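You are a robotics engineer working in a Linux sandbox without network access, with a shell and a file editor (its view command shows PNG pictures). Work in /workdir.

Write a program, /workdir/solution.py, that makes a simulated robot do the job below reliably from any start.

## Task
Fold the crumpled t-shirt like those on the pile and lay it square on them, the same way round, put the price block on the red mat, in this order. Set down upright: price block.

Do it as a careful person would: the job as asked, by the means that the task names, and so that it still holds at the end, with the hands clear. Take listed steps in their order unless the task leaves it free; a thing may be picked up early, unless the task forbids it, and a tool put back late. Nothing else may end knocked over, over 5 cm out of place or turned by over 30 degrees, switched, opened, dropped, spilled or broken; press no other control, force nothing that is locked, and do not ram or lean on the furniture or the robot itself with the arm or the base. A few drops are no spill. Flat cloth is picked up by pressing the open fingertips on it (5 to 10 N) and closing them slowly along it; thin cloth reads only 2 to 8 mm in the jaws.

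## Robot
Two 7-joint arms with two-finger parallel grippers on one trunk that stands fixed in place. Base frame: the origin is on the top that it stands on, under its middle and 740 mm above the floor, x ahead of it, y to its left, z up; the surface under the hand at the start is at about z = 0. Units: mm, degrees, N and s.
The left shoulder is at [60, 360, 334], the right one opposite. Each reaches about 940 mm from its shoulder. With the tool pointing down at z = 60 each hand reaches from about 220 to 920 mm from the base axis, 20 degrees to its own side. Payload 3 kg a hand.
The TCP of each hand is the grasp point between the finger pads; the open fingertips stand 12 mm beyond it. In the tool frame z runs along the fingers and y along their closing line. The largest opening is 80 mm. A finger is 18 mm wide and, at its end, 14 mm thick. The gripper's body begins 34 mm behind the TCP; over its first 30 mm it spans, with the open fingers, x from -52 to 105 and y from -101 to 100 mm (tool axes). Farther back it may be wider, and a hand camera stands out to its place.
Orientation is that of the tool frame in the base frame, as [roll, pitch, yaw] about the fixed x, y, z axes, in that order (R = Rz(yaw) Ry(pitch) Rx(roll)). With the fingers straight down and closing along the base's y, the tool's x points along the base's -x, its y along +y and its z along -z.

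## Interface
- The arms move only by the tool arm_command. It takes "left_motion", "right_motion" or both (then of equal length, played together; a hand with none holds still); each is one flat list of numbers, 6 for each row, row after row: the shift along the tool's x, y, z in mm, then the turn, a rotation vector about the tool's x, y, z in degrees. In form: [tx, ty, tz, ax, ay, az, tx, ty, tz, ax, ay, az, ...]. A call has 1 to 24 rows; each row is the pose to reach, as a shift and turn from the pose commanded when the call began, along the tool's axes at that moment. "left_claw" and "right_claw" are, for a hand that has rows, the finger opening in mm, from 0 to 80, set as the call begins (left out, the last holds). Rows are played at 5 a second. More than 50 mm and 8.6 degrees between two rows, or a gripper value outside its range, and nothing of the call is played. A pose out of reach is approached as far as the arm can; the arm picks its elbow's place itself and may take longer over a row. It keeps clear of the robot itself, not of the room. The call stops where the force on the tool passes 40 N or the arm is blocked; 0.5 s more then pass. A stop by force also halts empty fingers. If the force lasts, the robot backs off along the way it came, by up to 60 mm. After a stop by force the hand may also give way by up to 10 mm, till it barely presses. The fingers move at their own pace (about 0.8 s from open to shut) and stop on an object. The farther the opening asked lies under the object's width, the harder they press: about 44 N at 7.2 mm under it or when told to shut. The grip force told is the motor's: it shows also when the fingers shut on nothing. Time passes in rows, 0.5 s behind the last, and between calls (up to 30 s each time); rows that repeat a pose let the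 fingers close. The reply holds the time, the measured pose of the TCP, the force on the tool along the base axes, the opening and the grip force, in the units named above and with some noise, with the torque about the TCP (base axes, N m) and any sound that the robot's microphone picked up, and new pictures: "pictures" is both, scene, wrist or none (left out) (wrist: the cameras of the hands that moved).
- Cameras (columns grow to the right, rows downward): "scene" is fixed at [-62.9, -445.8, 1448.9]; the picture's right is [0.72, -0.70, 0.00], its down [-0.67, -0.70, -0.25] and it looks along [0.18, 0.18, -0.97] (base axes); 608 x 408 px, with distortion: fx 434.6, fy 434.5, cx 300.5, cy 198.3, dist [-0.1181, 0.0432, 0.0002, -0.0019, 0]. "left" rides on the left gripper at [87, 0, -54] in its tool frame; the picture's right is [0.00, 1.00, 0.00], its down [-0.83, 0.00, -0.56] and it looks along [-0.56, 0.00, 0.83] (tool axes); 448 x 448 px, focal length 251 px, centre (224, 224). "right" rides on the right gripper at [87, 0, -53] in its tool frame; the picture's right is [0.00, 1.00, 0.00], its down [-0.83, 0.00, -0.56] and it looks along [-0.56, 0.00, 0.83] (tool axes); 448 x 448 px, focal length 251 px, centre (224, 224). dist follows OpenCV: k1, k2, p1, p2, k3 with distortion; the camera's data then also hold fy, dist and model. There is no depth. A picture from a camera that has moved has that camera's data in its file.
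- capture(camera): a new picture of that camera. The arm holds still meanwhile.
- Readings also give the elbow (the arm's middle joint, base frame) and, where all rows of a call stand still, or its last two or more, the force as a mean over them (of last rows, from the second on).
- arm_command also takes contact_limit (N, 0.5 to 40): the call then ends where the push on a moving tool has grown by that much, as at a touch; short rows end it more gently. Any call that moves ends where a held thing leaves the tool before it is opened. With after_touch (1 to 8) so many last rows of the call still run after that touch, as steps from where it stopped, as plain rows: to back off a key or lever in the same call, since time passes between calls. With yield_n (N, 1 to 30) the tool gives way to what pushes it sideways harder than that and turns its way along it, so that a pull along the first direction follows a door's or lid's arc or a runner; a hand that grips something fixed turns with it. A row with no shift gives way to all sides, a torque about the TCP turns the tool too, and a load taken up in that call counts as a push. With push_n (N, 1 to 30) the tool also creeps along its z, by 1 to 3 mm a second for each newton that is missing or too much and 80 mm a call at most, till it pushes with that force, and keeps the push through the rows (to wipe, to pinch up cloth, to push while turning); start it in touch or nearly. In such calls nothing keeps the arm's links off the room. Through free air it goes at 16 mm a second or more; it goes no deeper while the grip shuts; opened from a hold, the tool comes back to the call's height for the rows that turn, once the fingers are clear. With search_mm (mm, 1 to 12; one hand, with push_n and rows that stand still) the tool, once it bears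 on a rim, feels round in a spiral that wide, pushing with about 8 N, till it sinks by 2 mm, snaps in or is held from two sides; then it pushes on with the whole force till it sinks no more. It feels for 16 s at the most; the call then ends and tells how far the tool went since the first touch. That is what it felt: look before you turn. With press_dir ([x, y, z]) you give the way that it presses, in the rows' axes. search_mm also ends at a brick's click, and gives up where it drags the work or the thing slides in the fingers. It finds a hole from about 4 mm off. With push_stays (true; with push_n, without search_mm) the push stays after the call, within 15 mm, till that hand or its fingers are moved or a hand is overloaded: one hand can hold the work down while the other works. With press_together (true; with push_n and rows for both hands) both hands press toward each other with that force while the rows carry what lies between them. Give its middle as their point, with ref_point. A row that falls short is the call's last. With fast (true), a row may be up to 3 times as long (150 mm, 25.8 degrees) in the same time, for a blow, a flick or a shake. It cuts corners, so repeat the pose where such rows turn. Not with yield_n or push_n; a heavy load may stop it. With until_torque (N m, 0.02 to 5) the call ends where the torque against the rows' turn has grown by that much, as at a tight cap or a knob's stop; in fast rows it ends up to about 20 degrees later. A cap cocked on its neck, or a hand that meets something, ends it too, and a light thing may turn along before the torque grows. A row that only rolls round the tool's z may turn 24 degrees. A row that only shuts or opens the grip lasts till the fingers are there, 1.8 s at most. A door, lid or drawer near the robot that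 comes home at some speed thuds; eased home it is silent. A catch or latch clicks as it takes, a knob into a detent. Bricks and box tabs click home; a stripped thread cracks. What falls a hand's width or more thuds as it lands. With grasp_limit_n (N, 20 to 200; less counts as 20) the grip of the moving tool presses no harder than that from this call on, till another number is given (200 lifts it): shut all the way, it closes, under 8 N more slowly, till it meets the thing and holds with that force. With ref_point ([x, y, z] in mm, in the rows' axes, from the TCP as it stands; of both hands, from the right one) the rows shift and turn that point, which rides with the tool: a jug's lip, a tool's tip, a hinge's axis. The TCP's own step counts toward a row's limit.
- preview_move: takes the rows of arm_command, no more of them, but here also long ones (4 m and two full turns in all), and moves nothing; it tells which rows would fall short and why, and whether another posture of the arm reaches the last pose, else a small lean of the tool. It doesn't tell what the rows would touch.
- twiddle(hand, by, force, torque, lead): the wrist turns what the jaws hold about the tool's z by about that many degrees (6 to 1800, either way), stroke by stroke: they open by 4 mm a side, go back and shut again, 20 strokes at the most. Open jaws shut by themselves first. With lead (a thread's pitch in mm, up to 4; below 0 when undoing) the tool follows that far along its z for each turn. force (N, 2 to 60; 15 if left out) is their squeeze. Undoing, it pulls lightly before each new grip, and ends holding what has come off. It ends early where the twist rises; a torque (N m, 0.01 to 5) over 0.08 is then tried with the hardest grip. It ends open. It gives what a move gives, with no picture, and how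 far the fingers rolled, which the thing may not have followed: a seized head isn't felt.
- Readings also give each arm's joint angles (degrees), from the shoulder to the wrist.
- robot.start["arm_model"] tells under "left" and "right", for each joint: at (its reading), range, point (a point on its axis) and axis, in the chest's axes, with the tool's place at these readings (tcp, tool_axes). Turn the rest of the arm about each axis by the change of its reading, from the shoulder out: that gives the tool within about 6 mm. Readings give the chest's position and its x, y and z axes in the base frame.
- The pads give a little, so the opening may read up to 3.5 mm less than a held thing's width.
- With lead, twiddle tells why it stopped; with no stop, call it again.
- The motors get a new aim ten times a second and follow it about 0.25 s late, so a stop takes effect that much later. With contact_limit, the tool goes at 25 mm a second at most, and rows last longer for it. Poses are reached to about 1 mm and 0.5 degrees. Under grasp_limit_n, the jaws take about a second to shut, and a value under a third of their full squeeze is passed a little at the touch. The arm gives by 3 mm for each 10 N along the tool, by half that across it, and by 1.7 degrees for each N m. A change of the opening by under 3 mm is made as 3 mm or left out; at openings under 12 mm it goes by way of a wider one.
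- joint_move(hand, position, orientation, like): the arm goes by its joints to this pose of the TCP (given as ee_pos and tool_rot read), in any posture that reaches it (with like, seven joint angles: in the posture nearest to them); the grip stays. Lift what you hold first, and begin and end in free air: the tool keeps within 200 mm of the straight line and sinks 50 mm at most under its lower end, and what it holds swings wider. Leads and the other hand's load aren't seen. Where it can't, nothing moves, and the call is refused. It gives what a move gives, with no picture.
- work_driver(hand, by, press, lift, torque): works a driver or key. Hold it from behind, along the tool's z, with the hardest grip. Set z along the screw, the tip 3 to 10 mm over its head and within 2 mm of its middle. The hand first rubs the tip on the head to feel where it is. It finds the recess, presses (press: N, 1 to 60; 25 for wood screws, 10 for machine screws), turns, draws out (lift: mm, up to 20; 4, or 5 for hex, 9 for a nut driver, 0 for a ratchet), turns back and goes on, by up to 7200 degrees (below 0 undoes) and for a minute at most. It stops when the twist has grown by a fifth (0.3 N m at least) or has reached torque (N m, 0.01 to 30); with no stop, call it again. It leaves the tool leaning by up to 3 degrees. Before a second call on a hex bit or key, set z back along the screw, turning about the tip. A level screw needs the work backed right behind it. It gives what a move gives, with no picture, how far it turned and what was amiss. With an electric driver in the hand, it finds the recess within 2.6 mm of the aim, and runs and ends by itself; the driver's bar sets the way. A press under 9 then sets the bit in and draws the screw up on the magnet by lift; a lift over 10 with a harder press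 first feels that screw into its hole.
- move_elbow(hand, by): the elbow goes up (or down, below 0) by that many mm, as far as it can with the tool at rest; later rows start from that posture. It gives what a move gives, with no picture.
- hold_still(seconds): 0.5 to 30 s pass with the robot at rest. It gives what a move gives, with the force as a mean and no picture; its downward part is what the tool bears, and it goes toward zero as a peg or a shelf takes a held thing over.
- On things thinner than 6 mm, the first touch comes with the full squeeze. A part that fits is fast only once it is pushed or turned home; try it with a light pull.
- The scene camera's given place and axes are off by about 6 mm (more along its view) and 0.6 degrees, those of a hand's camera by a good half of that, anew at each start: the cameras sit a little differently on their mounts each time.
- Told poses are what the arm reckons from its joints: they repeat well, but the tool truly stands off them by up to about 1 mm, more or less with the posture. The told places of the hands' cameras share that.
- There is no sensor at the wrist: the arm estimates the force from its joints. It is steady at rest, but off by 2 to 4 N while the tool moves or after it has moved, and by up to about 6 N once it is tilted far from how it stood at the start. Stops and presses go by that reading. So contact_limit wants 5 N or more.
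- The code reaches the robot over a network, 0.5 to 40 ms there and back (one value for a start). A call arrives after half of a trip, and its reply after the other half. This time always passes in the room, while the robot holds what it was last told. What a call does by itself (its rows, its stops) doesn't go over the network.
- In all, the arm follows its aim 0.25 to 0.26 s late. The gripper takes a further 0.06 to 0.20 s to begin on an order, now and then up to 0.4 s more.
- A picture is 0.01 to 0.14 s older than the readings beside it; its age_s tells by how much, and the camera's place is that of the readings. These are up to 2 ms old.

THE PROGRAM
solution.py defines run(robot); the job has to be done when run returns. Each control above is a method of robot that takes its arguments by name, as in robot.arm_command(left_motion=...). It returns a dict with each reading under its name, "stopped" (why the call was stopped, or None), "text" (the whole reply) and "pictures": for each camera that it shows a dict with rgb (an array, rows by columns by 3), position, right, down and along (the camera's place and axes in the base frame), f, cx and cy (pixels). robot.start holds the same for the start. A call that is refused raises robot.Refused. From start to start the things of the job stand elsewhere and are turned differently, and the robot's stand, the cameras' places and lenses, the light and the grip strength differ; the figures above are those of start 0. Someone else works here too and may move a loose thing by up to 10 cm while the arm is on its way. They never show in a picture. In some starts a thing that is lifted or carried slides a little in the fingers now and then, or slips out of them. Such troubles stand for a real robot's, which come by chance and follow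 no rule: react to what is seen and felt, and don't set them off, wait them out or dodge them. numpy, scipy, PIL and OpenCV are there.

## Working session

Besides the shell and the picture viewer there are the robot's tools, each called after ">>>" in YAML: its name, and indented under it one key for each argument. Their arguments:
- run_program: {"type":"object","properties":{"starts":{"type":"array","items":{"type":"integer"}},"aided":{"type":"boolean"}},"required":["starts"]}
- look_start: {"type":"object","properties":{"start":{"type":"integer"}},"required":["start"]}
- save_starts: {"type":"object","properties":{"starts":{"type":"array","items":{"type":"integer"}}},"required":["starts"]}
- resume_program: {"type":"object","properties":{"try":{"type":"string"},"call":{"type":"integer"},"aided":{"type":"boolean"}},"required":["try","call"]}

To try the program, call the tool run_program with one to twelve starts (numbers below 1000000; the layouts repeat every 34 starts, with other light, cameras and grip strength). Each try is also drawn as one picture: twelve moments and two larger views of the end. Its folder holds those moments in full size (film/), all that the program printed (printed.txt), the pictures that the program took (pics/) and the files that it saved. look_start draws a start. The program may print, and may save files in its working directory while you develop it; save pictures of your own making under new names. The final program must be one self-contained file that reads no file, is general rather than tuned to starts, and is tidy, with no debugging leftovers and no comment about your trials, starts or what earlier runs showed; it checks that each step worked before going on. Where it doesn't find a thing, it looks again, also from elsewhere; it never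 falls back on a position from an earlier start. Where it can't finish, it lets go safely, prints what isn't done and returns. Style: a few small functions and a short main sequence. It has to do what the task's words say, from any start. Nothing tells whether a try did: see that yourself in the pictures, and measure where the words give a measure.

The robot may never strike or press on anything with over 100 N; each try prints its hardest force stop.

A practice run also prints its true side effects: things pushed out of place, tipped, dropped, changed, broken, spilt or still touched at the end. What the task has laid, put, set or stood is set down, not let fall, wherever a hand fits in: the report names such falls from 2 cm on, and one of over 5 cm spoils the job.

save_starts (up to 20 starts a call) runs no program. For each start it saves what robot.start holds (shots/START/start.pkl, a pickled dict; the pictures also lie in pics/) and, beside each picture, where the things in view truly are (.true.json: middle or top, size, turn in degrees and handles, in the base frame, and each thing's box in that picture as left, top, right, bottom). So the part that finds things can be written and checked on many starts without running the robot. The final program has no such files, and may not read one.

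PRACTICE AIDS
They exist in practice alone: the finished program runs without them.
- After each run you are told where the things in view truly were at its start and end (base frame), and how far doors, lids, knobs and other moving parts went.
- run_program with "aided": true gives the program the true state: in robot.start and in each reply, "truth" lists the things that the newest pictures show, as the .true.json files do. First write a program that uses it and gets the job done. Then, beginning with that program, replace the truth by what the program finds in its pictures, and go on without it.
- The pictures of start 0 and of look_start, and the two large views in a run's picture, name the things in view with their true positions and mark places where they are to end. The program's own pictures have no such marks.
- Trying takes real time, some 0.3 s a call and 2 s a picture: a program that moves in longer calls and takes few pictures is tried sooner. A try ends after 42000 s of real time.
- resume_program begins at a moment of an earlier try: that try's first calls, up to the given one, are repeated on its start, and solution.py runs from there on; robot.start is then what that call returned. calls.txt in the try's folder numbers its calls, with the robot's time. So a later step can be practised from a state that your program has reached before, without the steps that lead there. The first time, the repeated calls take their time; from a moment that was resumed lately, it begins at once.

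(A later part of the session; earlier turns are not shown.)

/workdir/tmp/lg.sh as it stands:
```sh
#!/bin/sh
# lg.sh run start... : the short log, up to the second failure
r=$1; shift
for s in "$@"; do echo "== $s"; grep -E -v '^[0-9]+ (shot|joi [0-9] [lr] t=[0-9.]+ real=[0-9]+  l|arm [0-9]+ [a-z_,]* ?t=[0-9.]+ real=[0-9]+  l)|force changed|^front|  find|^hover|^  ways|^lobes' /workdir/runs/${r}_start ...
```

View /workdir/tmp/v.jpg

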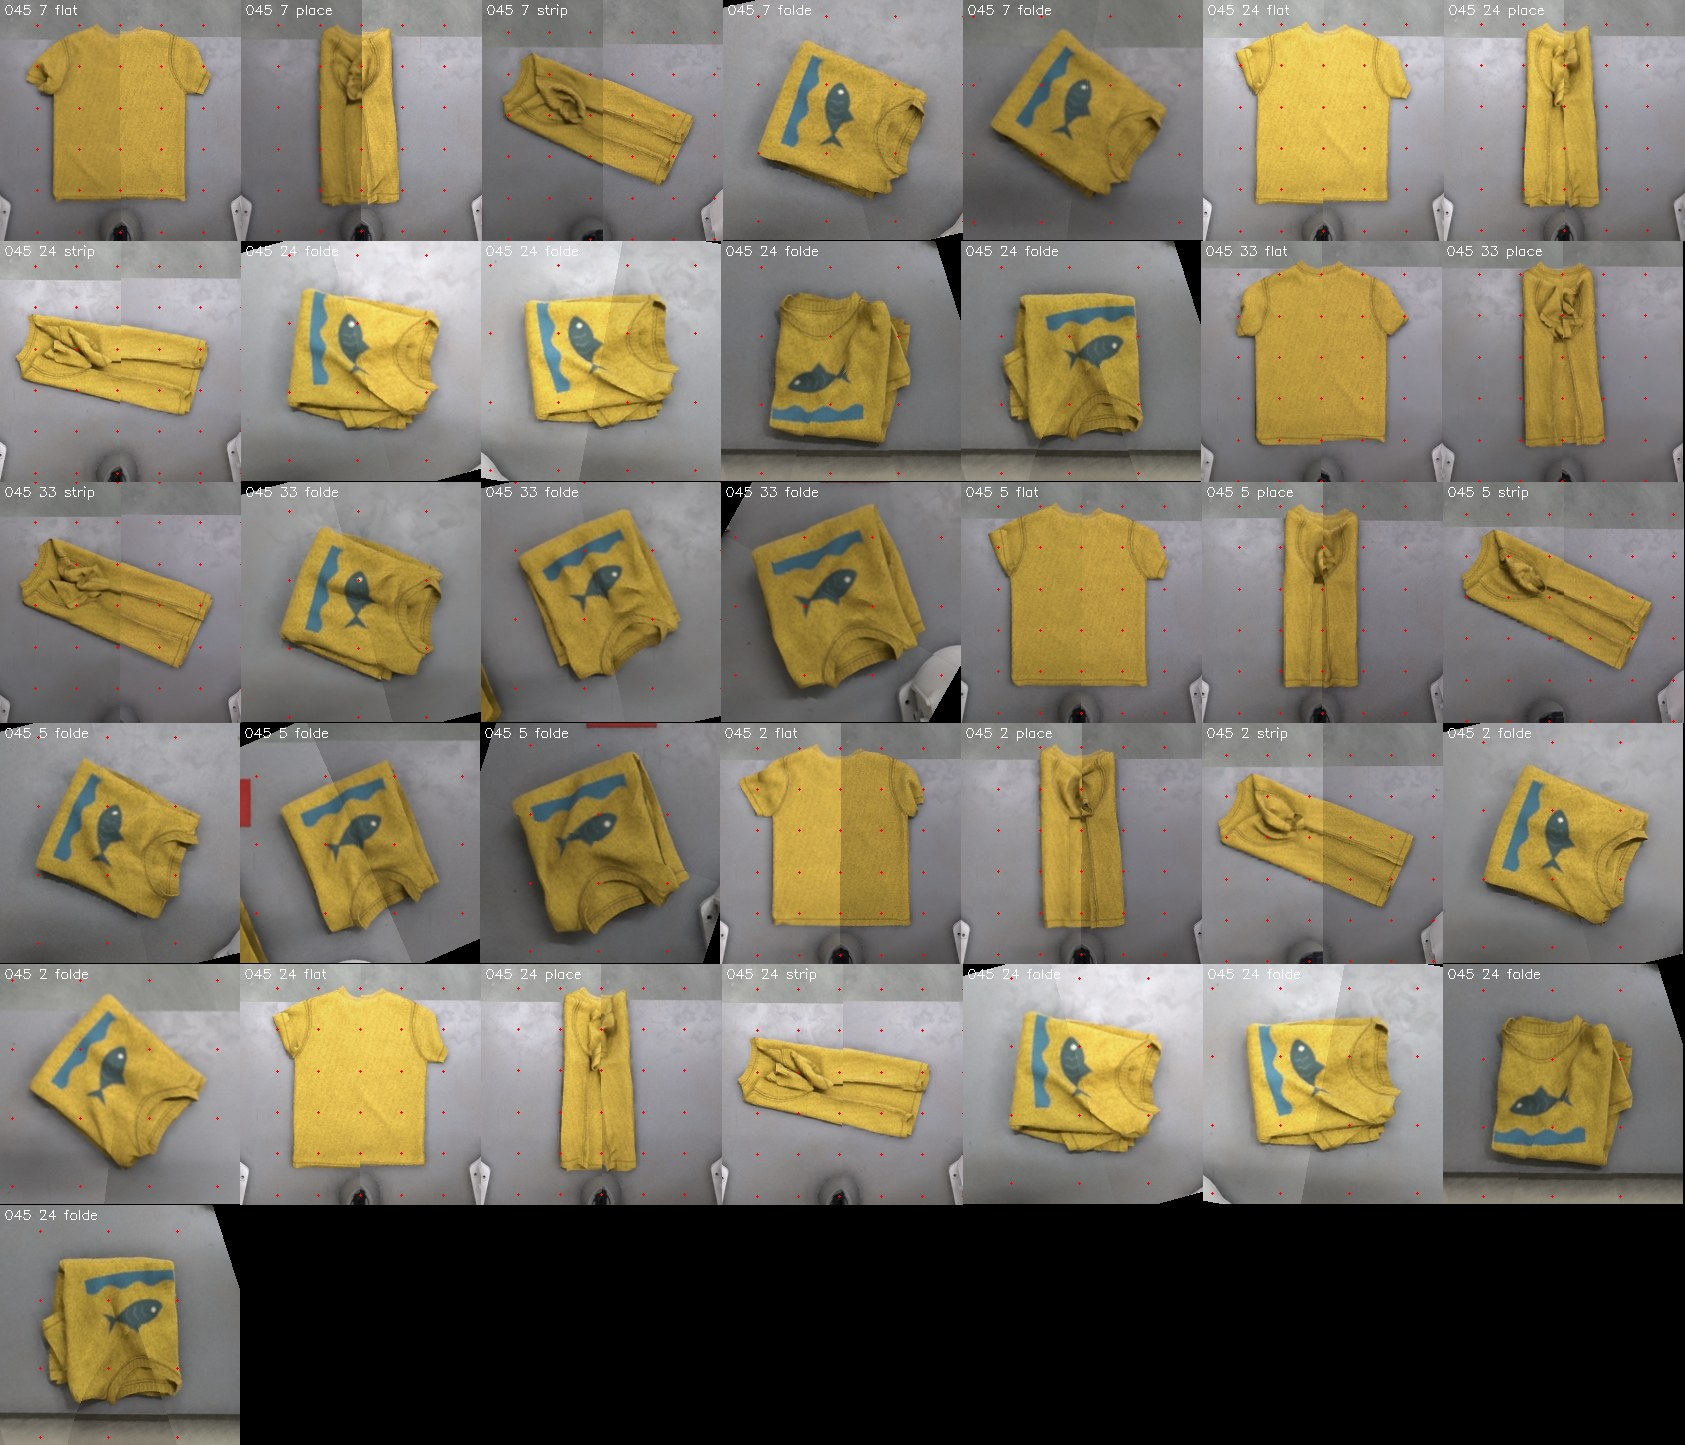

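```bash
cd /workdir && N=1 W=150 sh tmp/lg.sh 045 7 24 27 9 12 | grep -v -E '^(true|  *grip|site)'
```

```text
== 7
folded [145. 566.] 162.2 226x185 top 33
hem [237. -11.] 1.0 322 0.978
flat [76. 1.] 0.5 321 0.991 427.0
place [278. 8.] 2.0 185 [293. -17.] 68.0 21
strip [ 209. -214.] 67.0 191 0.97 446.0 427 38 73
strip [ 209. -214.] 67.0 191 0.97 446.0 431 38 -71
folded [146. 566.] 162.3 225x184 top 34
folded [ 242. -128.] -112.2 219x187 top 27
stage False [147. 867.] 162.3 100 (np.float64(107.5), 22)
stage True [-72. 879.] 162.3 1 (np.float64(142.5), 0)
cross 54 [350. 141.] 233.2 [-72. 879.] 280.4 [360. 452.67626953] -145
folded [353. 142.] -126.9 218x187 top 24
draw -145 [-76. -61.] 59
== 24
folded [150. 555.] 177.9 225x184 top 34
hem [251. -34.] 6.5 314 0.973
 ['left SHORT row 1 (row 1: joint 4 at its end; short by 3.0 mm and 0.0 degrees)']
flat [69. 2.] 0.5 319 0.989 432.0
place [273. 5.] -1.5 188 [273. 5.] 76.5 22
strip [ 224. -198.] 77.5 187 0.944 444.0 420 38 82
strip [ 224. -198.] 77.5 187 0.944 444.0 433 38 -62
102 preview right row 8, 9 (row 8: joint 7 at its end; short by 39.0 mm and 1.0 degrees; 
folded [150. 555.] 178.5 225x184 top 34
folded [ 240. -109.] -100.0 219x193 top 26
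stage False [ 65. 850.] 178.5 106 (np.float64(107.5), 24)
stage True [-147. 795.] 178.5 1 (np.float64(142.5), 0)
cross 84 [260. 139.] -85.5 [-147. 795.] 4.1 [440. 443.89199219] 145
folded [260. 137.] -85.7 218x192 top 26
draw 145 [-77. 62.] 57
141 arm 7 t=308.2 STOP row 6 (left hand): force passed its limit at 42 N (the readings are fr l(-255 868 37) F2 o32.1 j65,-53,110,1 r(330 -640 480) F-
142 arm 5 t=309.2 STOP row 3 (left hand): force passed its limit at 40 N (the readings are fr l(-256 872 52) F1 o63.1 j64,-55,110,0 r(330 -640 480) F-
folded [-146. 782.] -5.2 226x206 top 16
folded [-148. 799.] -176.6 225x207 top 14
draw 142 [-80. 72.] 59
== 27
folded [128. 638.] -169.0 224x183 top 36
== 9
folded [228. 90.] 157.8 224x184 top 34
21 joint_move REFUSED left [ 318. -388. 130.] [ 71. 58. -0. 60. -0. 59. -12.] noway
22 joint_move REFUSED left [ 318. -388. 130.] [ 71. 58. -0. 60. -0. 59. -12.] noway
23 joint_move REFUSED left [ 318. -388. 130.] [ 71. 58. -0. 60. -0. 59. -12.] noway
24 joint_move REFUSED left [ 318. -388. 130.] [ 71. 58. -0. 60. -0. 59. -12.] noway
25 joint_move REFUSED left [ 318. -388. 130.] [ 71. 58. -0. 60. -0. 59. -12.] noway
26 joint_move REFUSED left [ 318. -388. 130.] [ 71. 58. -0. 60. -0. 59. -12.] noway
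27 joint_move REFUSED left [ 318. -388. 130.] [ 71. 57. -0. 60. -0. 59. -192.] noway
28 joint_move REFUSED left [ 318. -388. 130.] [ 71. 57. -0. 60. -0. 59. -192.] noway
29 joint_move REFUSED left [ 318. -388. 130.] [ 71. 57. -0. 60. -0. 59. -192.] noway
30 joint_move REFUSED left [ 318. -388. 130.] [ 71. 57. -0. 60. -0. 59. -192.] noway
31 joint_move REFUSED left [ 318. -388. 130.] [ 71. 57. -0. 60. -0. 59. -192.] noway
32 joint_move REFUSED left [ 318. -388. 130.] [ 71. 57. -0. 60. -0. 59. -192.] noway
50 arm 14 t=76.4 STOP row 14 (right hand): the arm was blocked; the commanded pose is now th l(229 -68 349) F-2 o3.2 j-15,3,133,0 r(230 -518 349) F-1 
 ['the right forearm leant on something, up to 43 N', 'hardest press of base, trunk or arm so far: 41 N']
FAILED open_out an arm did not get there: stopped in row 14 (right hand): the arm was blocked; the commanded pose is now the measured one
 ['hardest press of base, trunk or arm so far: 41 N']
 ['hardest press of base, trunk or arm so far: 41 N']
 ['hardest press of base, trunk or arm so far: 41 N']
 ['hardest press of base, trunk or arm so far: 41 N']
 ['hardest press of base, trunk or arm so far: 41 N']
 ['hardest press of base, trunk or arm so far: 41 N']
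hem [ 177. -375.] 18.5 335 0.793
NOT DONE open_out
== 12
folded [277. 150.] 172.9 229x187 top 27
40 arm 14 t=84.1 STOP row 14 (right hand): the arm was blocked (forearm on something outside l(221 -57 330) F1 o3.8 j-17,5,137,2 r(218 -526 326) F-1 o
 ['the right forearm leant on something, up to 77 N', 'hardest press of base, trunk or arm so far: 76 N']
FAILED open_out an arm did not get there: stopped in row 14 (right hand): the arm was blocked (forearm on something outside); the commanded pose is no
 ['hardest press of base, trunk or arm so far: 76 N']
 ['hardest press of base, trunk or arm so far: 76 N']
 ['hardest press of base, trunk or arm so far: 76 N']
 ['hardest press of base, trunk or arm so far: 76 N']
 ['hardest press of base, trunk or arm so far: 76 N']
 ['hardest press of base, trunk or arm so far: 76 N']
hem [ 191. -436.] 31.0 226 0.767
NOT DONE open_out
```

```bash
cd /workdir; ls; ls dev; wc -l dev/*.py; cat dev/mk.sh; cat dev/a_geo.py
```

```text
__pycache__
dev
dev_023
dev_029
dev_031
dev_039
dev_043
pics
runs
shots
solution.py
start0
tmp
a_geo.py
b_see.py
c_steps.py
h_log.py
kin.py
main.py
mk.sh
model.py
old
r0.py
r1.py
r2.py
r3.py
r4.py
r5.py
r6.py
r7.py
r7lib.py
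r8.py
r9.py
  349 dev/a_geo.py
  130 dev/b_see.py
  575 dev/c_steps.py
   44 dev/h_log.py
   38 dev/kin.py
   21 dev/main.py
    1 dev/model.py
   39 dev/r0.py
   26 dev/r1.py
   28 dev/r2.py
   19 dev/r3.py
   11 dev/r4.py
    6 dev/r5.py
   32 dev/r6.py
    3 dev/r7.py
   41 dev/r7lib.py
   19 dev/r8.py
   19 dev/r9.py
 1401 total
#!/bin/sh
# mk.sh runfile : builds solution.py for practice
cd /workdir; cat dev/a_geo.py dev/b_see.py dev/c_steps.py dev/h_log.py "$@" > solution.py; python3 -m py_compile solution.py
"""Fold the crumpled t-shirt, lay it on the pile, and put the price block on the red mat.

A station holds a pose for one hand or both. A hand's pose is (x, y, z, yaw, lean x, lean y): yaw is the heading that its camera looks toward,
the jaws close across it, and the fingers lean from straight down by so many degrees toward x and y.
"""
from contextlib import suppress
from itertools import permutations, product

import cv2
import numpy as np
from numpy.linalg import norm
from scipy import ndimage
from scipy.optimize import least_squares
from scipy.spatial.transform import Rotation

HANDS = ('left', 'right')
SIDE = {'left': 1, 'right': -1}
SHOULDER = {hand: np.array([60.0, 360.0 * SIDE[hand]]) for hand in HANDS}
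POLE = np.zeros(2)      # the camera pole on the robot's trunk
TIP = 12                # mm from the TCP to the fingertips
UPPER, FORE = 326.6, 392.8          # lengths of the upper arm and the forearm
KINKS = (14.6, 12.1)                # how far each of them is cranked, in degrees
# The joint angles to keep within; the second keeps the elbows from reaching far behind the robot.
JOINTS = np.array([(-150, 150), (-52, 90), (-1, 1), (60, 164), (-1, 1), (-20, 170), (-200, 110)]).T
# Balls that enclose a hand, in its tool frame, and the radii of these and of the balls on the wrist and forearm.
HAND = np.array([(0, -68, -67), (0, 68, -67), (82, 0, -60), (0, 0, -67), (0, 0, -135), (0, 0, -215)])
RADII = np.array([40, 40, 35, 42, 52, 62, 62, 55, 58, 66, 80])
BEHIND, AHEAD = -255, 675           # no part of an arm goes farther back or ahead than this
TABLE = (740, 1040)                 # the table's depth, and how far to the side it is used
PADS = np.array([0, 31.5, 104.9])           # the finger pads' place before a rightly mounted hand camera
FINGER_ROW = 284        # the hand's own fingers fill a wrist picture from this row on
# The feet of the pole and of the arms, as circles.
FEET = [((0, 0), 50)] + [((x, y * side), radius) for x, y, radius in ((60, 360, 73), (60, 435, 18), (-20, 360, 84)) for side in (1, -1)]
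# Colours, as lowest hue, highest hue and least saturation.
YELLOW, PRINT, WOOD, RED = (36, 65, 0.42), (150, 215, 0.2), (14, 35, 0.22), (345, 372, 0.4)
BLOCK, MAT = (60, 30, 34), (110, 75, 3)     # length, width and height
STRIP = np.array([425, 189])                # the shirt with both sides folded in
RIM = np.array([p for p in product(np.linspace(-0.5, 0.5, 9), repeat=2) if max(map(abs, p)) == 0.5])


class Failed(Exception):
    """A step did not work."""


# ---------------------------------------------------------------- geometry

def way(angle):
    return np.array([np.cos(np.radians(angle)), np.sin(np.radians(angle))])


def heading(vector):
    return np.degrees(np.arctan2(vector[1], vector[0]))


def wrap(angle):
    return (angle + 180) % 360 - 180


class Frame:
    """Axes on the table: s runs toward the heading `angle`, t to the left of it."""

    def __init__(self, origin, angle):
        self.origin, self.angle = np.array(origin, float), angle
        self.axes = np.array([way(angle), way(angle + 90)])

    def at(self, s, t=0.0):
        return self.origin + np.array([s, t]) @ self.axes

    def of(self, points):
        return (points - self.origin) @ self.axes.T


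def route(start, goal, bend=None, count=8):
    """Frames from one frame to another, on a curve that leans toward the place `bend`."""
    bend = (start.origin + goal.origin) / 2 if bend is None else bend
    return [Frame((1 - k) ** 2 * start.origin + 2 * k * (1 - k) * bend + k ** 2 * goal.origin,
                  start.angle + k * wrap(goal.angle - start.angle)) for k in np.linspace(0, 1, count)]


def cramp(places, least):
    """How much nearer than `least` these places for a hand are to the pole or an arm's foot."""
    return np.maximum(least - norm(np.array(places)[:, None] - [POLE, *SHOULDER.values()], axis=2), 0).sum()


def rotation(pose):
    upright = Rotation.from_euler('xz', pose[..., [3, 3]] * [0, 1] + 180, degrees=True)
    return Rotation.from_rotvec(pose[..., [5, 4, 4]] * [1, -1, 0], degrees=True) * upright


def raised(station, by):
    return {hand: pose + [0, 0, by, 0, 0, 0] for hand, pose in station.items()}


def apart(a, b):
    """How far two poses are apart, counted in steps of 12 mm or 4 degrees."""
    return max(norm(a[:3] - b[:3]) / 12, np.degrees((rotation(a).inv() * rotation(b)).magnitude()) / 4)


def wrist_turn(hand, xy, yaw):
    """The yaw equal to `yaw` that lies nearest the middle of the wrist's range at xy."""
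    middle = heading(xy - SHOULDER[hand]) - 45 * SIDE[hand]
    return middle + wrap(yaw - middle)


def ring(point, centre, least, most=np.inf):
    """The nearest place to `point` that is between least and most from `centre`."""
    distance = norm(point - centre) + 1e-9
    return centre + (point - centre) * np.clip(distance, least, most) / distance


def skeleton(hand, poses):
    """For each pose, roughly: the joint angles with the elbow straight up, and the middles of the arm's balls."""
    tool, shoulder = rotation(poses).as_matrix(), np.r_[SHOULDER[hand], 334]
    balls = poses[:, None, :3] + HAND @ tool.transpose(0, 2, 1)
    top = poses[:, :3] - 207 * tool[:, :, 2] - shoulder
    turn = heading(top.T)
    pitch = heading([-tool[:, 2, 2], (tool[:, :2, 2].T * way(turn)).sum(axis=0)])
    wrist = np.array([norm(top[:, :2], axis=1), top[:, 2]]) - 88 * way(pitch)
    reach = np.clip(norm(wrist, axis=0), 100, 719)
    lift = heading(wrist) + np.degrees(np.arccos((UPPER ** 2 + reach ** 2 - FORE ** 2) / (2 * UPPER * reach)))
    bend = np.degrees(np.arccos((reach ** 2 - UPPER ** 2 - FORE ** 2) / (2 * UPPER * FORE))) + sum(KINKS)
    tilt, elbow = 90 - KINKS[0] - lift, UPPER * way(lift)
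    arm = []
    for part, inward in ((0, 0), (0.05, 70), (0.3, 35), (0.6, 0), (1, 0)):
        out, up = wrist + part * (elbow - wrist)
        arm.append(shoulder + np.r_[out * way(turn) + inward * way(turn - 90 * SIDE[hand]), [up]].T)
    joints = [-SIDE[hand] * turn, tilt, 0 * turn, bend, 0 * turn, 180 - pitch - tilt - bend, SIDE[hand] * (poses[:, 3] - turn)]
    return np.transpose(joints), np.hstack([balls, np.stack(arm, axis=1)])


def faults(poses):
    """For rows of poses: how far, in mm, the arms would pass each of their limits or cut into each other or what is round them."""
    parts, bodies = [], []
    for hand, rows in poses.items():
        joints, balls = skeleton(hand, np.atleast_2d(rows))
        parts += [2.5 * abs(joints - np.clip(joints, *JOINTS)), 3 * (RADII + 15 - balls[..., 2]), 3 * (RADII + balls[..., 0] - AHEAD),
                  RADII - balls[..., 0] + BEHIND, RADII + 35 - norm(balls[..., :2] - POLE, axis=-1)]
        parts += [np.minimum(RADII + (80 if owner == hand else 94) - norm(balls[..., :2] - foot, axis=-1), 430 - balls[..., 2])
                  for owner, foot in SHOULDER.items()]
        bodies.append(balls)
    if len(bodies) == 2:
        parts.append((RADII[:, None] + RADII + 35 - norm(bodies[0][:, :, None] - bodies[1][:, None], axis=-1)).max(axis=2))
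    return np.maximum(np.hstack(parts), 0)


def strain(poses):
    return norm(faults(poses), axis=1).max()


def eased(stations, level=0):
    """The stations with the hands leaned as little and as evenly as frees them of strain.

    At the first `level` stations no lean along a closing line is added, so that both fingertips still reach the table.
    """
    plain = np.array([list(station.values()) for station in stations])
    axes = np.stack([way(plain[..., 3] + quarter) for quarter in (0, 90)])
    axes[1, :, :level] = 0

    def posed(leans):
        added = np.einsum('...sha,axsh->...shx', leans, axes)
        return plain + np.concatenate([np.zeros(added.shape[:-1] + (4,)), added], axis=-1)

    def misfits(rows):
        leans = rows.reshape(len(rows), len(plain), -1, 2)
        poses = posed(leans).reshape(-1, *plain.shape[1:])
        parts = faults(dict(zip(stations[0], poses.transpose(1, 0, 2)))), leans * [0.5, 1.2], np.diff(leans, axis=1)
        return np.hstack([part.reshape(len(rows), -1) for part in parts])

    size = 2 * plain[..., 0].size
    best = least_squares(lambda x: misfits(x[None])[0], np.zeros(size), lambda x: (misfits(x + np.eye(size)) - misfits(x[None])).T,
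                         bounds=(-42, 42), x_scale=10, ftol=0.003, max_nfev=15).x
    return [dict(zip(stations[0], poses)) for poses in posed(best.reshape(len(plain), -1, 2))]


def leaned(station):
    return eased([station])[0]


def divided(stations, step):
    """Rows through the stations (each a pose for every hand), at most `step` mm and 8 degrees apart."""
    rows = []
    for a, b in zip(stations, stations[1:]):
        count = max(max(norm(b[h][:3] - a[h][:3]) / step, norm(b[h][3:] - a[h][3:]) / 7.5, 1) for h in b)
        count = int(np.ceil(count))
        rows += [{h: a[h] + (b[h] - a[h]) * i / count for h in b} for i in range(1, count + 1)]
    return rows


def swing(hand, start, goal):
    """Poses on the way that a hand takes round its shoulder when the arm goes by its joints."""
    ends = [pose[:2] - SHOULDER[hand] for pose in (start, goal)]
    poses = np.linspace(start, goal, 16)
    poses[:, :2] = SHOULDER[hand] + (np.linspace(*map(norm, ends), 16) * way(np.linspace(*map(heading, ends), 16))).T
    return poses


def rest(hand):
    return np.array([330, 640 * SIDE[hand], 480, -90 * SIDE[hand], 0, 15 * SIDE[hand]], float)


def over(station, by=100):
    """The station raised, its hands drawn away from each other, from the pole and from the other arm's foot."""
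    station = raised(station, by)
    middle, spread = np.mean([pose[:2] for pose in station.values()], axis=0), 100 * (len(station) - 1)
    for _, (hand, pose) in product(range(3), station.items()):
        pose[:2] = ring(ring(ring(pose[:2], middle, spread), SHOULDER[hand] * [1, -1], 260), POLE, 215)
    return leaned(station)


# ---------------------------------------------------------------- the arms

class Arms:
    def __init__(self, robot):
        self.robot, self.reading, self.claws = robot, robot.start, {}
        self.mounts = {hand: mount_error(robot.start['pictures'][hand]) for hand in HANDS}

    def shots(self, hands=HANDS):
        """A picture from each of the hands, with its camera's place put right."""
        pictures = [self.robot.capture(camera=hand)['pictures'][hand] for hand in hands]
        return [{**p, 'position': p['position'] + self.mounts[hand] @ np.array([p['right'], p['down'], p['along']])}
                for hand, p in zip(hands, pictures)]

    def pose(self, hand):
        turn = Rotation.from_euler('xyz', self.reading[hand + '_tool_rot'], degrees=True)
        fingers = turn.apply([0, 0, 1])
        lean = way(heading(fingers)) * np.degrees(np.arccos(np.clip(-fingers[2], -1, 1)))
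        upright = Rotation.from_rotvec([-lean[1], lean[0], 0], degrees=True) * turn
        place = np.array(self.reading[hand + '_ee_pos'], float)
        return np.r_[place, wrist_turn(hand, place[:2], heading(upright.apply([-1, 0, 0]))), lean]

    def poses(self, hands=HANDS):
        return {hand: self.pose(hand) for hand in hands}

    def opening(self, hand):
        return self.reading[hand + '_opening']

    def holds(self, hand):
        return self.claws.get(hand + '_claw') == 0 and self.opening(hand) > 1.2

    def motions(self, rows):
        """The rows as arm_command takes them: shifts and turns along the tools' present axes."""
        result = {}
        for hand, now in self.poses(rows[0]).items():
            back = rotation(now).inv()
            shifts = back.apply([row[hand][:3] - now[:3] for row in rows])
            turns = np.array([(back * rotation(row[hand])).as_rotvec(degrees=True) for row in rows])
            for last, turn in zip(turns, turns[1:]):
                if norm(turn - last) > 180:
                    turn -= 360 * turn / norm(turn)
            result[hand + '_motion'] = np.hstack([shifts, turns]).ravel().tolist()
        return result

    def can(self, stations):
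        some = [stations[i] for i in np.unique(np.linspace(0, len(stations) - 1, 24).round().astype(int))]
        return 'short' not in self.robot.preview_move(**self.motions(some))['text']

    def play(self, rows, claw=None, **options):
        """Play the rows; tell whether the hands got to the last one."""
        claws = {} if claw is None else {
            hand + '_claw': float(min(width, 80)) for hand, width in zip(rows[0], np.broadcast_to(claw, len(rows[0])))}
        self.claws.update(claws)
        for first in range(0, len(rows), 24):
            part = rows[first:first + 24]
            self.reading = self.robot.arm_command(**self.motions(part), **claws, **options)
            if self.reading['stopped'] or any(apart(self.pose(h), pose) > 1 for h, pose in part[-1].items()):
                return False
        return True

    def move(self, stations, step=45, **options):
        if not self.play(divided([self.poses(stations[0])] + stations, step), **options):
            raise Failed('an arm did not get there: %s' % (self.reading['stopped'] or 'out of reach'))

    def travel(self, goal):
        """Take the hands to the goal one at a time, by their joints. One that has no goal, or is in the way, goes to rest."""
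        goal = {hand: goal.get(hand, rest(hand)) for hand in HANDS}
        orders = [[(a, first), (b, second), (b, goal[b]), (a, goal[a])] for a, b in permutations(HANDS)
                  for first, second in ((goal[a], goal[b]), (rest(a), goal[b]), (rest(a), rest(b)))]
        for order in sorted(orders, key=self.crowding):
            with suppress(self.robot.Refused):
                if all(self.reach(hand, pose) for hand, pose in order):
                    return
        raise Failed('there is no free way for the arms')

    def draw_in(self):
        """Bring a hand that is far out in toward its shoulder, so that it sweeps no wide arc."""
        for hand, pose in self.poses().items():
            if norm(pose[:2] - SHOULDER[hand]) > 480:
                with suppress(self.robot.Refused):
                    self.reach(hand, np.r_[ring(pose[:2], SHOULDER[hand], 0, 430), max(pose[2], 400), pose[3], 0, 0])

    def crowding(self, order):
        now, total = self.poses(), 0
        for hand, pose in order:
            if abs(pose - now[hand]).max() > 3:
                total += 5 + strain({**{h: np.tile(p, (16, 1)) for h, p in now.items()}, hand: swing(hand, now[hand], pose)})
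            now[hand] = pose
        return total

    def reach(self, hand, pose):
        if abs(pose - self.pose(hand)).max() > 3:
            self.reading = self.robot.joint_move(
                hand=hand, position=pose[:3].tolist(), orientation=rotation(pose).as_euler('xyz', degrees=True).tolist(),
                like=skeleton(hand, pose[None])[0][0].tolist())
        return abs(pose - self.pose(hand)).max() < 8

    def jaws(self, hands, width, **options):
        self.play([self.poses(hands)], claw=width, **options)

    def let_go(self):
        """Lower what a hand still holds until it touches, open the jaws and lift the hands."""
        holding = list(filter(self.holds, HANDS))
        for z, options in ((140, {}), (20, {'contact_limit': 8})) if holding else ():
            now = self.poses(holding)
            low = leaned({hand: np.r_[pose[:2], min(pose[2], z), pose[3:]] for hand, pose in now.items()})
            self.play(divided([now, low], 30), **options)
        self.jaws(HANDS, 80)
        now = {hand: pose for hand, pose in self.poses().items() if pose[2] < 200}
        if now:
            self.play(divided([now, over(now)], 35))

    def start_on(self, ways):
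        """Hover over the start of the easiest of the ways that the arms can follow, and return its stations."""
        for _, stations in sorted(ways, key=lambda option: option[0])[:4]:
            with suppress(Failed):
                self.travel(over(stations[0]))
                if self.can(stations + [over(stations[-1])]):
                    return stations
        raise Failed('the arms cannot reach there')


def ways_along(tracks, level=1):
    """The ways to share out tracks among the hands; each is a measure of its effort and a list of stations.

    A track is a list of (x, y, z, closing direction, lean toward it). At its first `level` points both fingertips touch down.
    """
    options = []
    for hands, flips in product(permutations(HANDS, len(tracks)), product((90, -90), repeat=len(tracks))):
        yaws = [wrist_turn(h, t[0][:2], t[0][3] + flip) - t[0][3] for h, t, flip in zip(hands, tracks, flips)]
        stations = eased([{h: np.r_[p[:3], p[3] + yaw, p[4] * way(p[3])] for h, p, yaw in zip(hands, points, yaws)}
                          for points in zip(*tracks)], level)
        rows = divided([over(stations[0])] + stations + [over(stations[-1])], 30)
        rows = {hand: np.array([row[hand] for row in rows]) for hand in hands}
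        worst = strain(rows)
        effort = worst + sum(norm(stations[0][h][4:]) + norm(rows[h][:, 4:], axis=1).max()
                             + 0.04 * norm(rows[h][0, :2] - SHOULDER[h]) for h in hands) / 2
        options.append((effort, worst, stations, (hands[0][0], flips)))
    options.sort(key=lambda option: option[0])
    log('  ways', [(o[3], round(o[0]), round(o[1])) for o in options[:3]])
    return [(effort, stations) for effort, worst, stations, _ in options if worst < 60]
```

```bash
cd /workdir; cat dev/b_see.py; cat dev/h_log.py; cat dev/main.py
```

```text
# ---------------------------------------------------------------- seeing

def balanced(picture):
    """The picture's colours as floats, with the grey of the table made neutral."""
    rgb = picture['rgb'].astype(np.float32) + 1
    grey = rgb[:FINGER_ROW][(rgb.min(2) > 0.75 * rgb.max(2))[:FINGER_ROW]]
    white = np.median(grey, axis=0) if len(grey) > 2000 else np.ones(3, np.float32)
    return rgb * (white.mean() / white / 256)


def project(picture, points):
    offset = points - np.array(picture['position'])
    depth = np.maximum(offset @ np.array(picture['along']), 1e-3)
    return [(picture['f'] * (offset @ np.array(picture[axis])) / depth + picture[centre]).astype(np.float32)
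            for axis, centre in (('right', 'cx'), ('down', 'cy'))]


def mount_error(picture):
    """How far a hand's camera sits from its told place, along its own axes, going by the pads of the open jaws."""
    light = np.log(5 + cv2.GaussianBlur(picture['rgb'].astype(np.float32).mean(axis=2), None, 0.8))
    pads = []
    for half in (light, light[:, ::-1]):
        tip, face = np.clip(-np.gradient(half, axis=0), -0.2, 0.2), np.clip(np.gradient(half, axis=1), -0.2, 0.2)
        fit = sum(tip[282:322, 105 - k:150 - k] + face[283 + k:323 + k, 105:150] for k in range(10, 27))
        pads.append(np.add(np.unravel_index(cv2.GaussianBlur(fit, None, 1).argmax(), fit.shape), (282, 105)) - 223.5)
    (row_a, column_a), (row_b, column_b) = pads
    seen = np.array([column_a - column_b, row_a + row_b, 2 * picture['f']]) * 40 / -(column_a + column_b)
    return (PADS - seen) * (norm(PADS - seen) < 12)


class Plan:
    """Wrist pictures laid flat on a grid round `centre`, each cell from the camera that sees it most steeply."""

    def __init__(self, pictures, centre, half, cell=2.0, z=3.0):
        self.cell, self.pictures = cell, pictures
        axes = [np.arange(-extent, extent, cell) for extent in np.broadcast_to(half, 2)]
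        self.xy = np.stack(np.meshgrid(*axes, indexing='ij'), axis=-1) + centre
        self.rgb, least = np.zeros(self.xy.shape[:2] + (3,), np.float32), np.full(self.xy.shape[:2], np.inf)
        for picture in pictures:
            rgb, seen = self.laid(picture, balanced(picture), z)
            slant = norm(self.xy - picture['position'][:2], axis=2) / picture['position'][2]
            better = seen & (slant < least)
            self.rgb[better], least[better] = rgb[better], slant[better]
        self.seen = np.isfinite(least)
        self.hue, self.saturation, self.value = cv2.split(cv2.cvtColor(self.rgb, cv2.COLOR_RGB2HSV))

    def laid(self, picture, image, z):
        u, v = project(picture, np.dstack([self.xy, np.broadcast_to(z, self.xy.shape[:2])]))
        return cv2.remap(image, u, v, cv2.INTER_LINEAR), (u > 0) & (u < image.shape[1] - 1) & (v > 0) & (v < FINGER_ROW)

    def colour(self, low, high, saturation):
        return ((self.hue - low) % 360 < high - low) & (self.saturation > saturation) & (self.value > 0.05)

    def printed(self):
        return self.colour(*PRINT)

    def cloth(self):
        yellow = self.colour(*YELLOW)
        near = ndimage.distance_transform_edt(~yellow) * self.cell < 25
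        return ndimage.binary_fill_holes(ndimage.binary_closing(yellow | (self.printed() & near)))

    def blobs(self, mask, least):
        """The mask's connected parts of at least `least` square mm, largest first."""
        labels, count = ndimage.label(ndimage.binary_opening(mask))
        parts = sorted((labels == k for k in range(1, count + 1)), key=np.sum, reverse=True)
        return [part for part in parts if part.sum() * self.cell ** 2 >= least]

    def nearest(self, mask, place, least):
        """The part of the mask, of at least `least` square mm, whose middle is nearest to `place`."""
        parts = self.blobs(mask, least)
        if not parts:
            raise Failed('it is not where it was seen before')
        return min(parts, key=lambda part: norm(self.xy[part].mean(axis=0) - place))

    def heights(self, top=90):
        """The height of every cell, from the parallax between the first two pictures."""
        greys = [np.log(balanced(picture)[:, :, :2].mean(axis=2)) for picture in self.pictures[:2]]
        fine = [np.tanh(12 * (cv2.GaussianBlur(g, None, 0.7) - cv2.GaussianBlur(g, None, 3))) for g in greys]
        levels, window, scores = np.arange(-6.0, top, 1.5), 5 / self.cell, []
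        for z in levels:
            a, b = (self.laid(picture, image, z)[0] for picture, image in zip(self.pictures, fine))
            ab, aa, bb = (cv2.GaussianBlur(term, None, window) for term in (a * b, a * a, b * b))
            scores.append(ab / np.sqrt(aa * bb + 1e-6))
        return ndimage.median_filter(levels[np.argmax(scores, axis=0)], 3)

    def lobes(self, mask):
        """The parts that stick out of the mask's rounded bulk."""
        core = ndimage.distance_transform_edt(mask) * self.cell >= 50
        beyond = ndimage.distance_transform_edt(~core) * self.cell - 50
        return [(part, self.xy[part & (beyond > beyond[part].max() / 2)].mean(axis=0))
                for part in self.blobs(mask & (beyond > 4), 300)]


def front_edge(pictures):
    """How far ahead the table ends: where the colour changes most along a line across it."""
    plan = Plan(pictures, (530, 0), (210, 200), z=0)
    steps = norm(np.median(np.diff(np.log(cv2.GaussianBlur(plan.rgb, None, 1) + 0.02), axis=0), axis=1), axis=1)
    log('front', [(plan.xy[i, 0, 0] + 1, round(float(steps[i]), 3)) for i in np.argsort(-steps) if steps[i] == steps[max(0, i - 6):i + 7].max()][:3])
    return plan.xy[steps.argmax(), 0, 0] + 1


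def box(points):
    """The smallest rectangle round the points: a frame at its middle along its longer side, its length and width."""
    centre, size, angle = cv2.minAreaRect(points.astype(np.float32))
    return Frame(centre, angle + 90 * (size[1] > size[0])), max(size), min(size)


def hem_frame(points, angle, depth, cell=2.0):
    """A frame in the middle of the cloth's square end, facing about `angle`; its width, and how square it is."""
    best = None
    for turn in np.arange(-40, 40.5, 0.5):
        frame = Frame((0, 0), angle + turn)
        st = frame.of(points)
        start = np.partition(st[:, 0], 20)[20]
        across = st[st[:, 0] < start + depth, 1]
        low, high = np.percentile(across, [0.3, 99.7])
        fill = len(across) * cell ** 2 / (depth * (high - low + 2 * cell))
        if best is None or fill > best[2]:
            best = Frame(frame.at(start, (low + high) / 2), frame.angle), high - low + 2 * cell, fill
    return best


def edge(st, along, at, sign, band=10):
    """How far the points st reach toward `sign` across the axis `along`, at the place `at` on that axis."""
    near = st[abs(st[:, along] - at) < band, 1 - along]
    if not len(near):
        raise Failed('the shirt does not lie as expected')
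    return sign * (np.percentile(sign * near, 99.5) + 1)


# ---------------------------------------------------------------- harness
import time, pickle, json
LOG = open('log.txt', 'w')
def log(*a): print(*a, file=LOG, flush=True)
CROSS = 60
MOUNTS = {h: [0, 0, 0] for h in HANDS}
class Spy:
    def __init__(s, robot):
        s.r = robot; s.start = robot.start; s.Refused = robot.Refused; s.t0 = time.time(); s.n = 0; s.truth = {}
        s.note(robot.start)
        if 'left_ee_pos' not in s.start: s.start = s.hold_still(seconds=0.5)
        if s.start['time_s'] > 1:
            s.start = dict(s.start, pictures={h: h for h in HANDS}); globals()['mount_error'] = lambda h: np.array(MOUNTS[h], float)
    def note(s, rep):
        for t in rep.get('truth') or []:
            k = t['name'] + (str(int(t['centre'][2] > 20)) if 'folded' in t['name'] else '') if 'centre' in t else t['name']
            tag = {'folded yellow t-shirt1': 'truepile', 'price block': 'trueblock'}.get(k)
            if tag and (k not in s.truth or norm(np.subtract(t['centre'], s.truth[k]['centre'])) > 2): log(tag, (*t['centre'][:2], wrap(t['yaw'] + 90)))
            s.truth[k] = t
    def __getattr__(s, name):
        def call(**kw):
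            try: rep = getattr(s.r, name)(**kw)
            except s.Refused as e: s.n += 1; log(s.n, name, 'REFUSED', kw.get('hand'), np.round(kw.get('position', 0)), np.round(kw.get('like', 0)), str(e)[:60]); raise
            s.n += 1; s.note(rep)
            if name == 'preview_move':
                if 'short' in rep['text']: log(s.n, 'preview', rep['text'][:200].replace('\n', ' | '))
            elif name == 'capture':
                t = [t for t in rep.get('truth') or [] if t['name'] == 'yellow t-shirt']
                log(s.n, 'shot', kw['camera'], [(np.array(k['own_corners']).astype(int).tolist(), k['neck'], k['lies_open'], k['top_z']) for k in t])
            else:
                rows = max([len(v) // 6 for k, v in kw.items() if 'motion' in k] + [0])
                log(s.n, name[:3], rows, ','.join(k for k in kw if 'motion' not in k and 'claw' not in k) if name != 'joint_move' else kw['hand'][0], 't=%.1f' % rep['time_s'], 'real=%.0f' % (time.time() - s.t0), (rep.get('stopped') or '').replace('stopped in', 'STOP').replace('the force on the tool', 'force')[:75],
                    *['%s(%d %d %d) F%d o%s j%d,%d,%d,%d' % (h[0], *np.round(rep[h + '_ee_pos']), round(rep[h + '_contact_force'][2]), rep[h + '_opening'], *rep[h + '_joint angles'][1:5]) for h in HANDS])
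                extra = [l for l in rep['text'].split('\n') if not l.startswith(('left_', 'right_', 'chest', 'time_s', 'stopped', 'left joints', 'right joints', 'stops so far'))]
                if extra and name != 'move_elbow': log('    ', str(extra)[:300])
            return rep
        return call
def true_sleeves(t):
    z = lambda p: complex(p[0], p[1])
    a, b = z(t['own_corners'][2]), z(t['own_corners'][3]); A, B = complex(137, -206), complex(145, -22)
    return [np.array([w.real, w.imag]) for w in (a + (w - A) * (b - a) / (B - A) for w in (complex(120, -8), complex(128, -212)))]
def show(f): return '%s %.1f' % (f.origin.round(), f.angle) + (' %.0fx%.0f top %.0f' % (f.length, f.width, f.top) if hasattr(f, 'top') else '')


def run(robot):
    robot = Spy(robot)
    arms = Arms(robot)
    to_do = ['fold the shirt', 'lay it square on the pile', 'put the price block on the red mat']
    try:
        arms.draw_in()
        site = Site(arms)
        place = fold_shirt(arms, site, spread_shirt(arms, site))
        del to_do[0]
        stack(arms, site, place)
        check_stack(arms, site)
        del to_do[0]
        retried(arms, move_block, site)
        print('Done.')
    except (Failed, robot.Refused) as failure:
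        print('Stopped, because %s. Not done: %s.' % (failure, '; '.join(to_do)))
        arms.let_go()
    with suppress(Failed, robot.Refused):
        arms.travel({})
```

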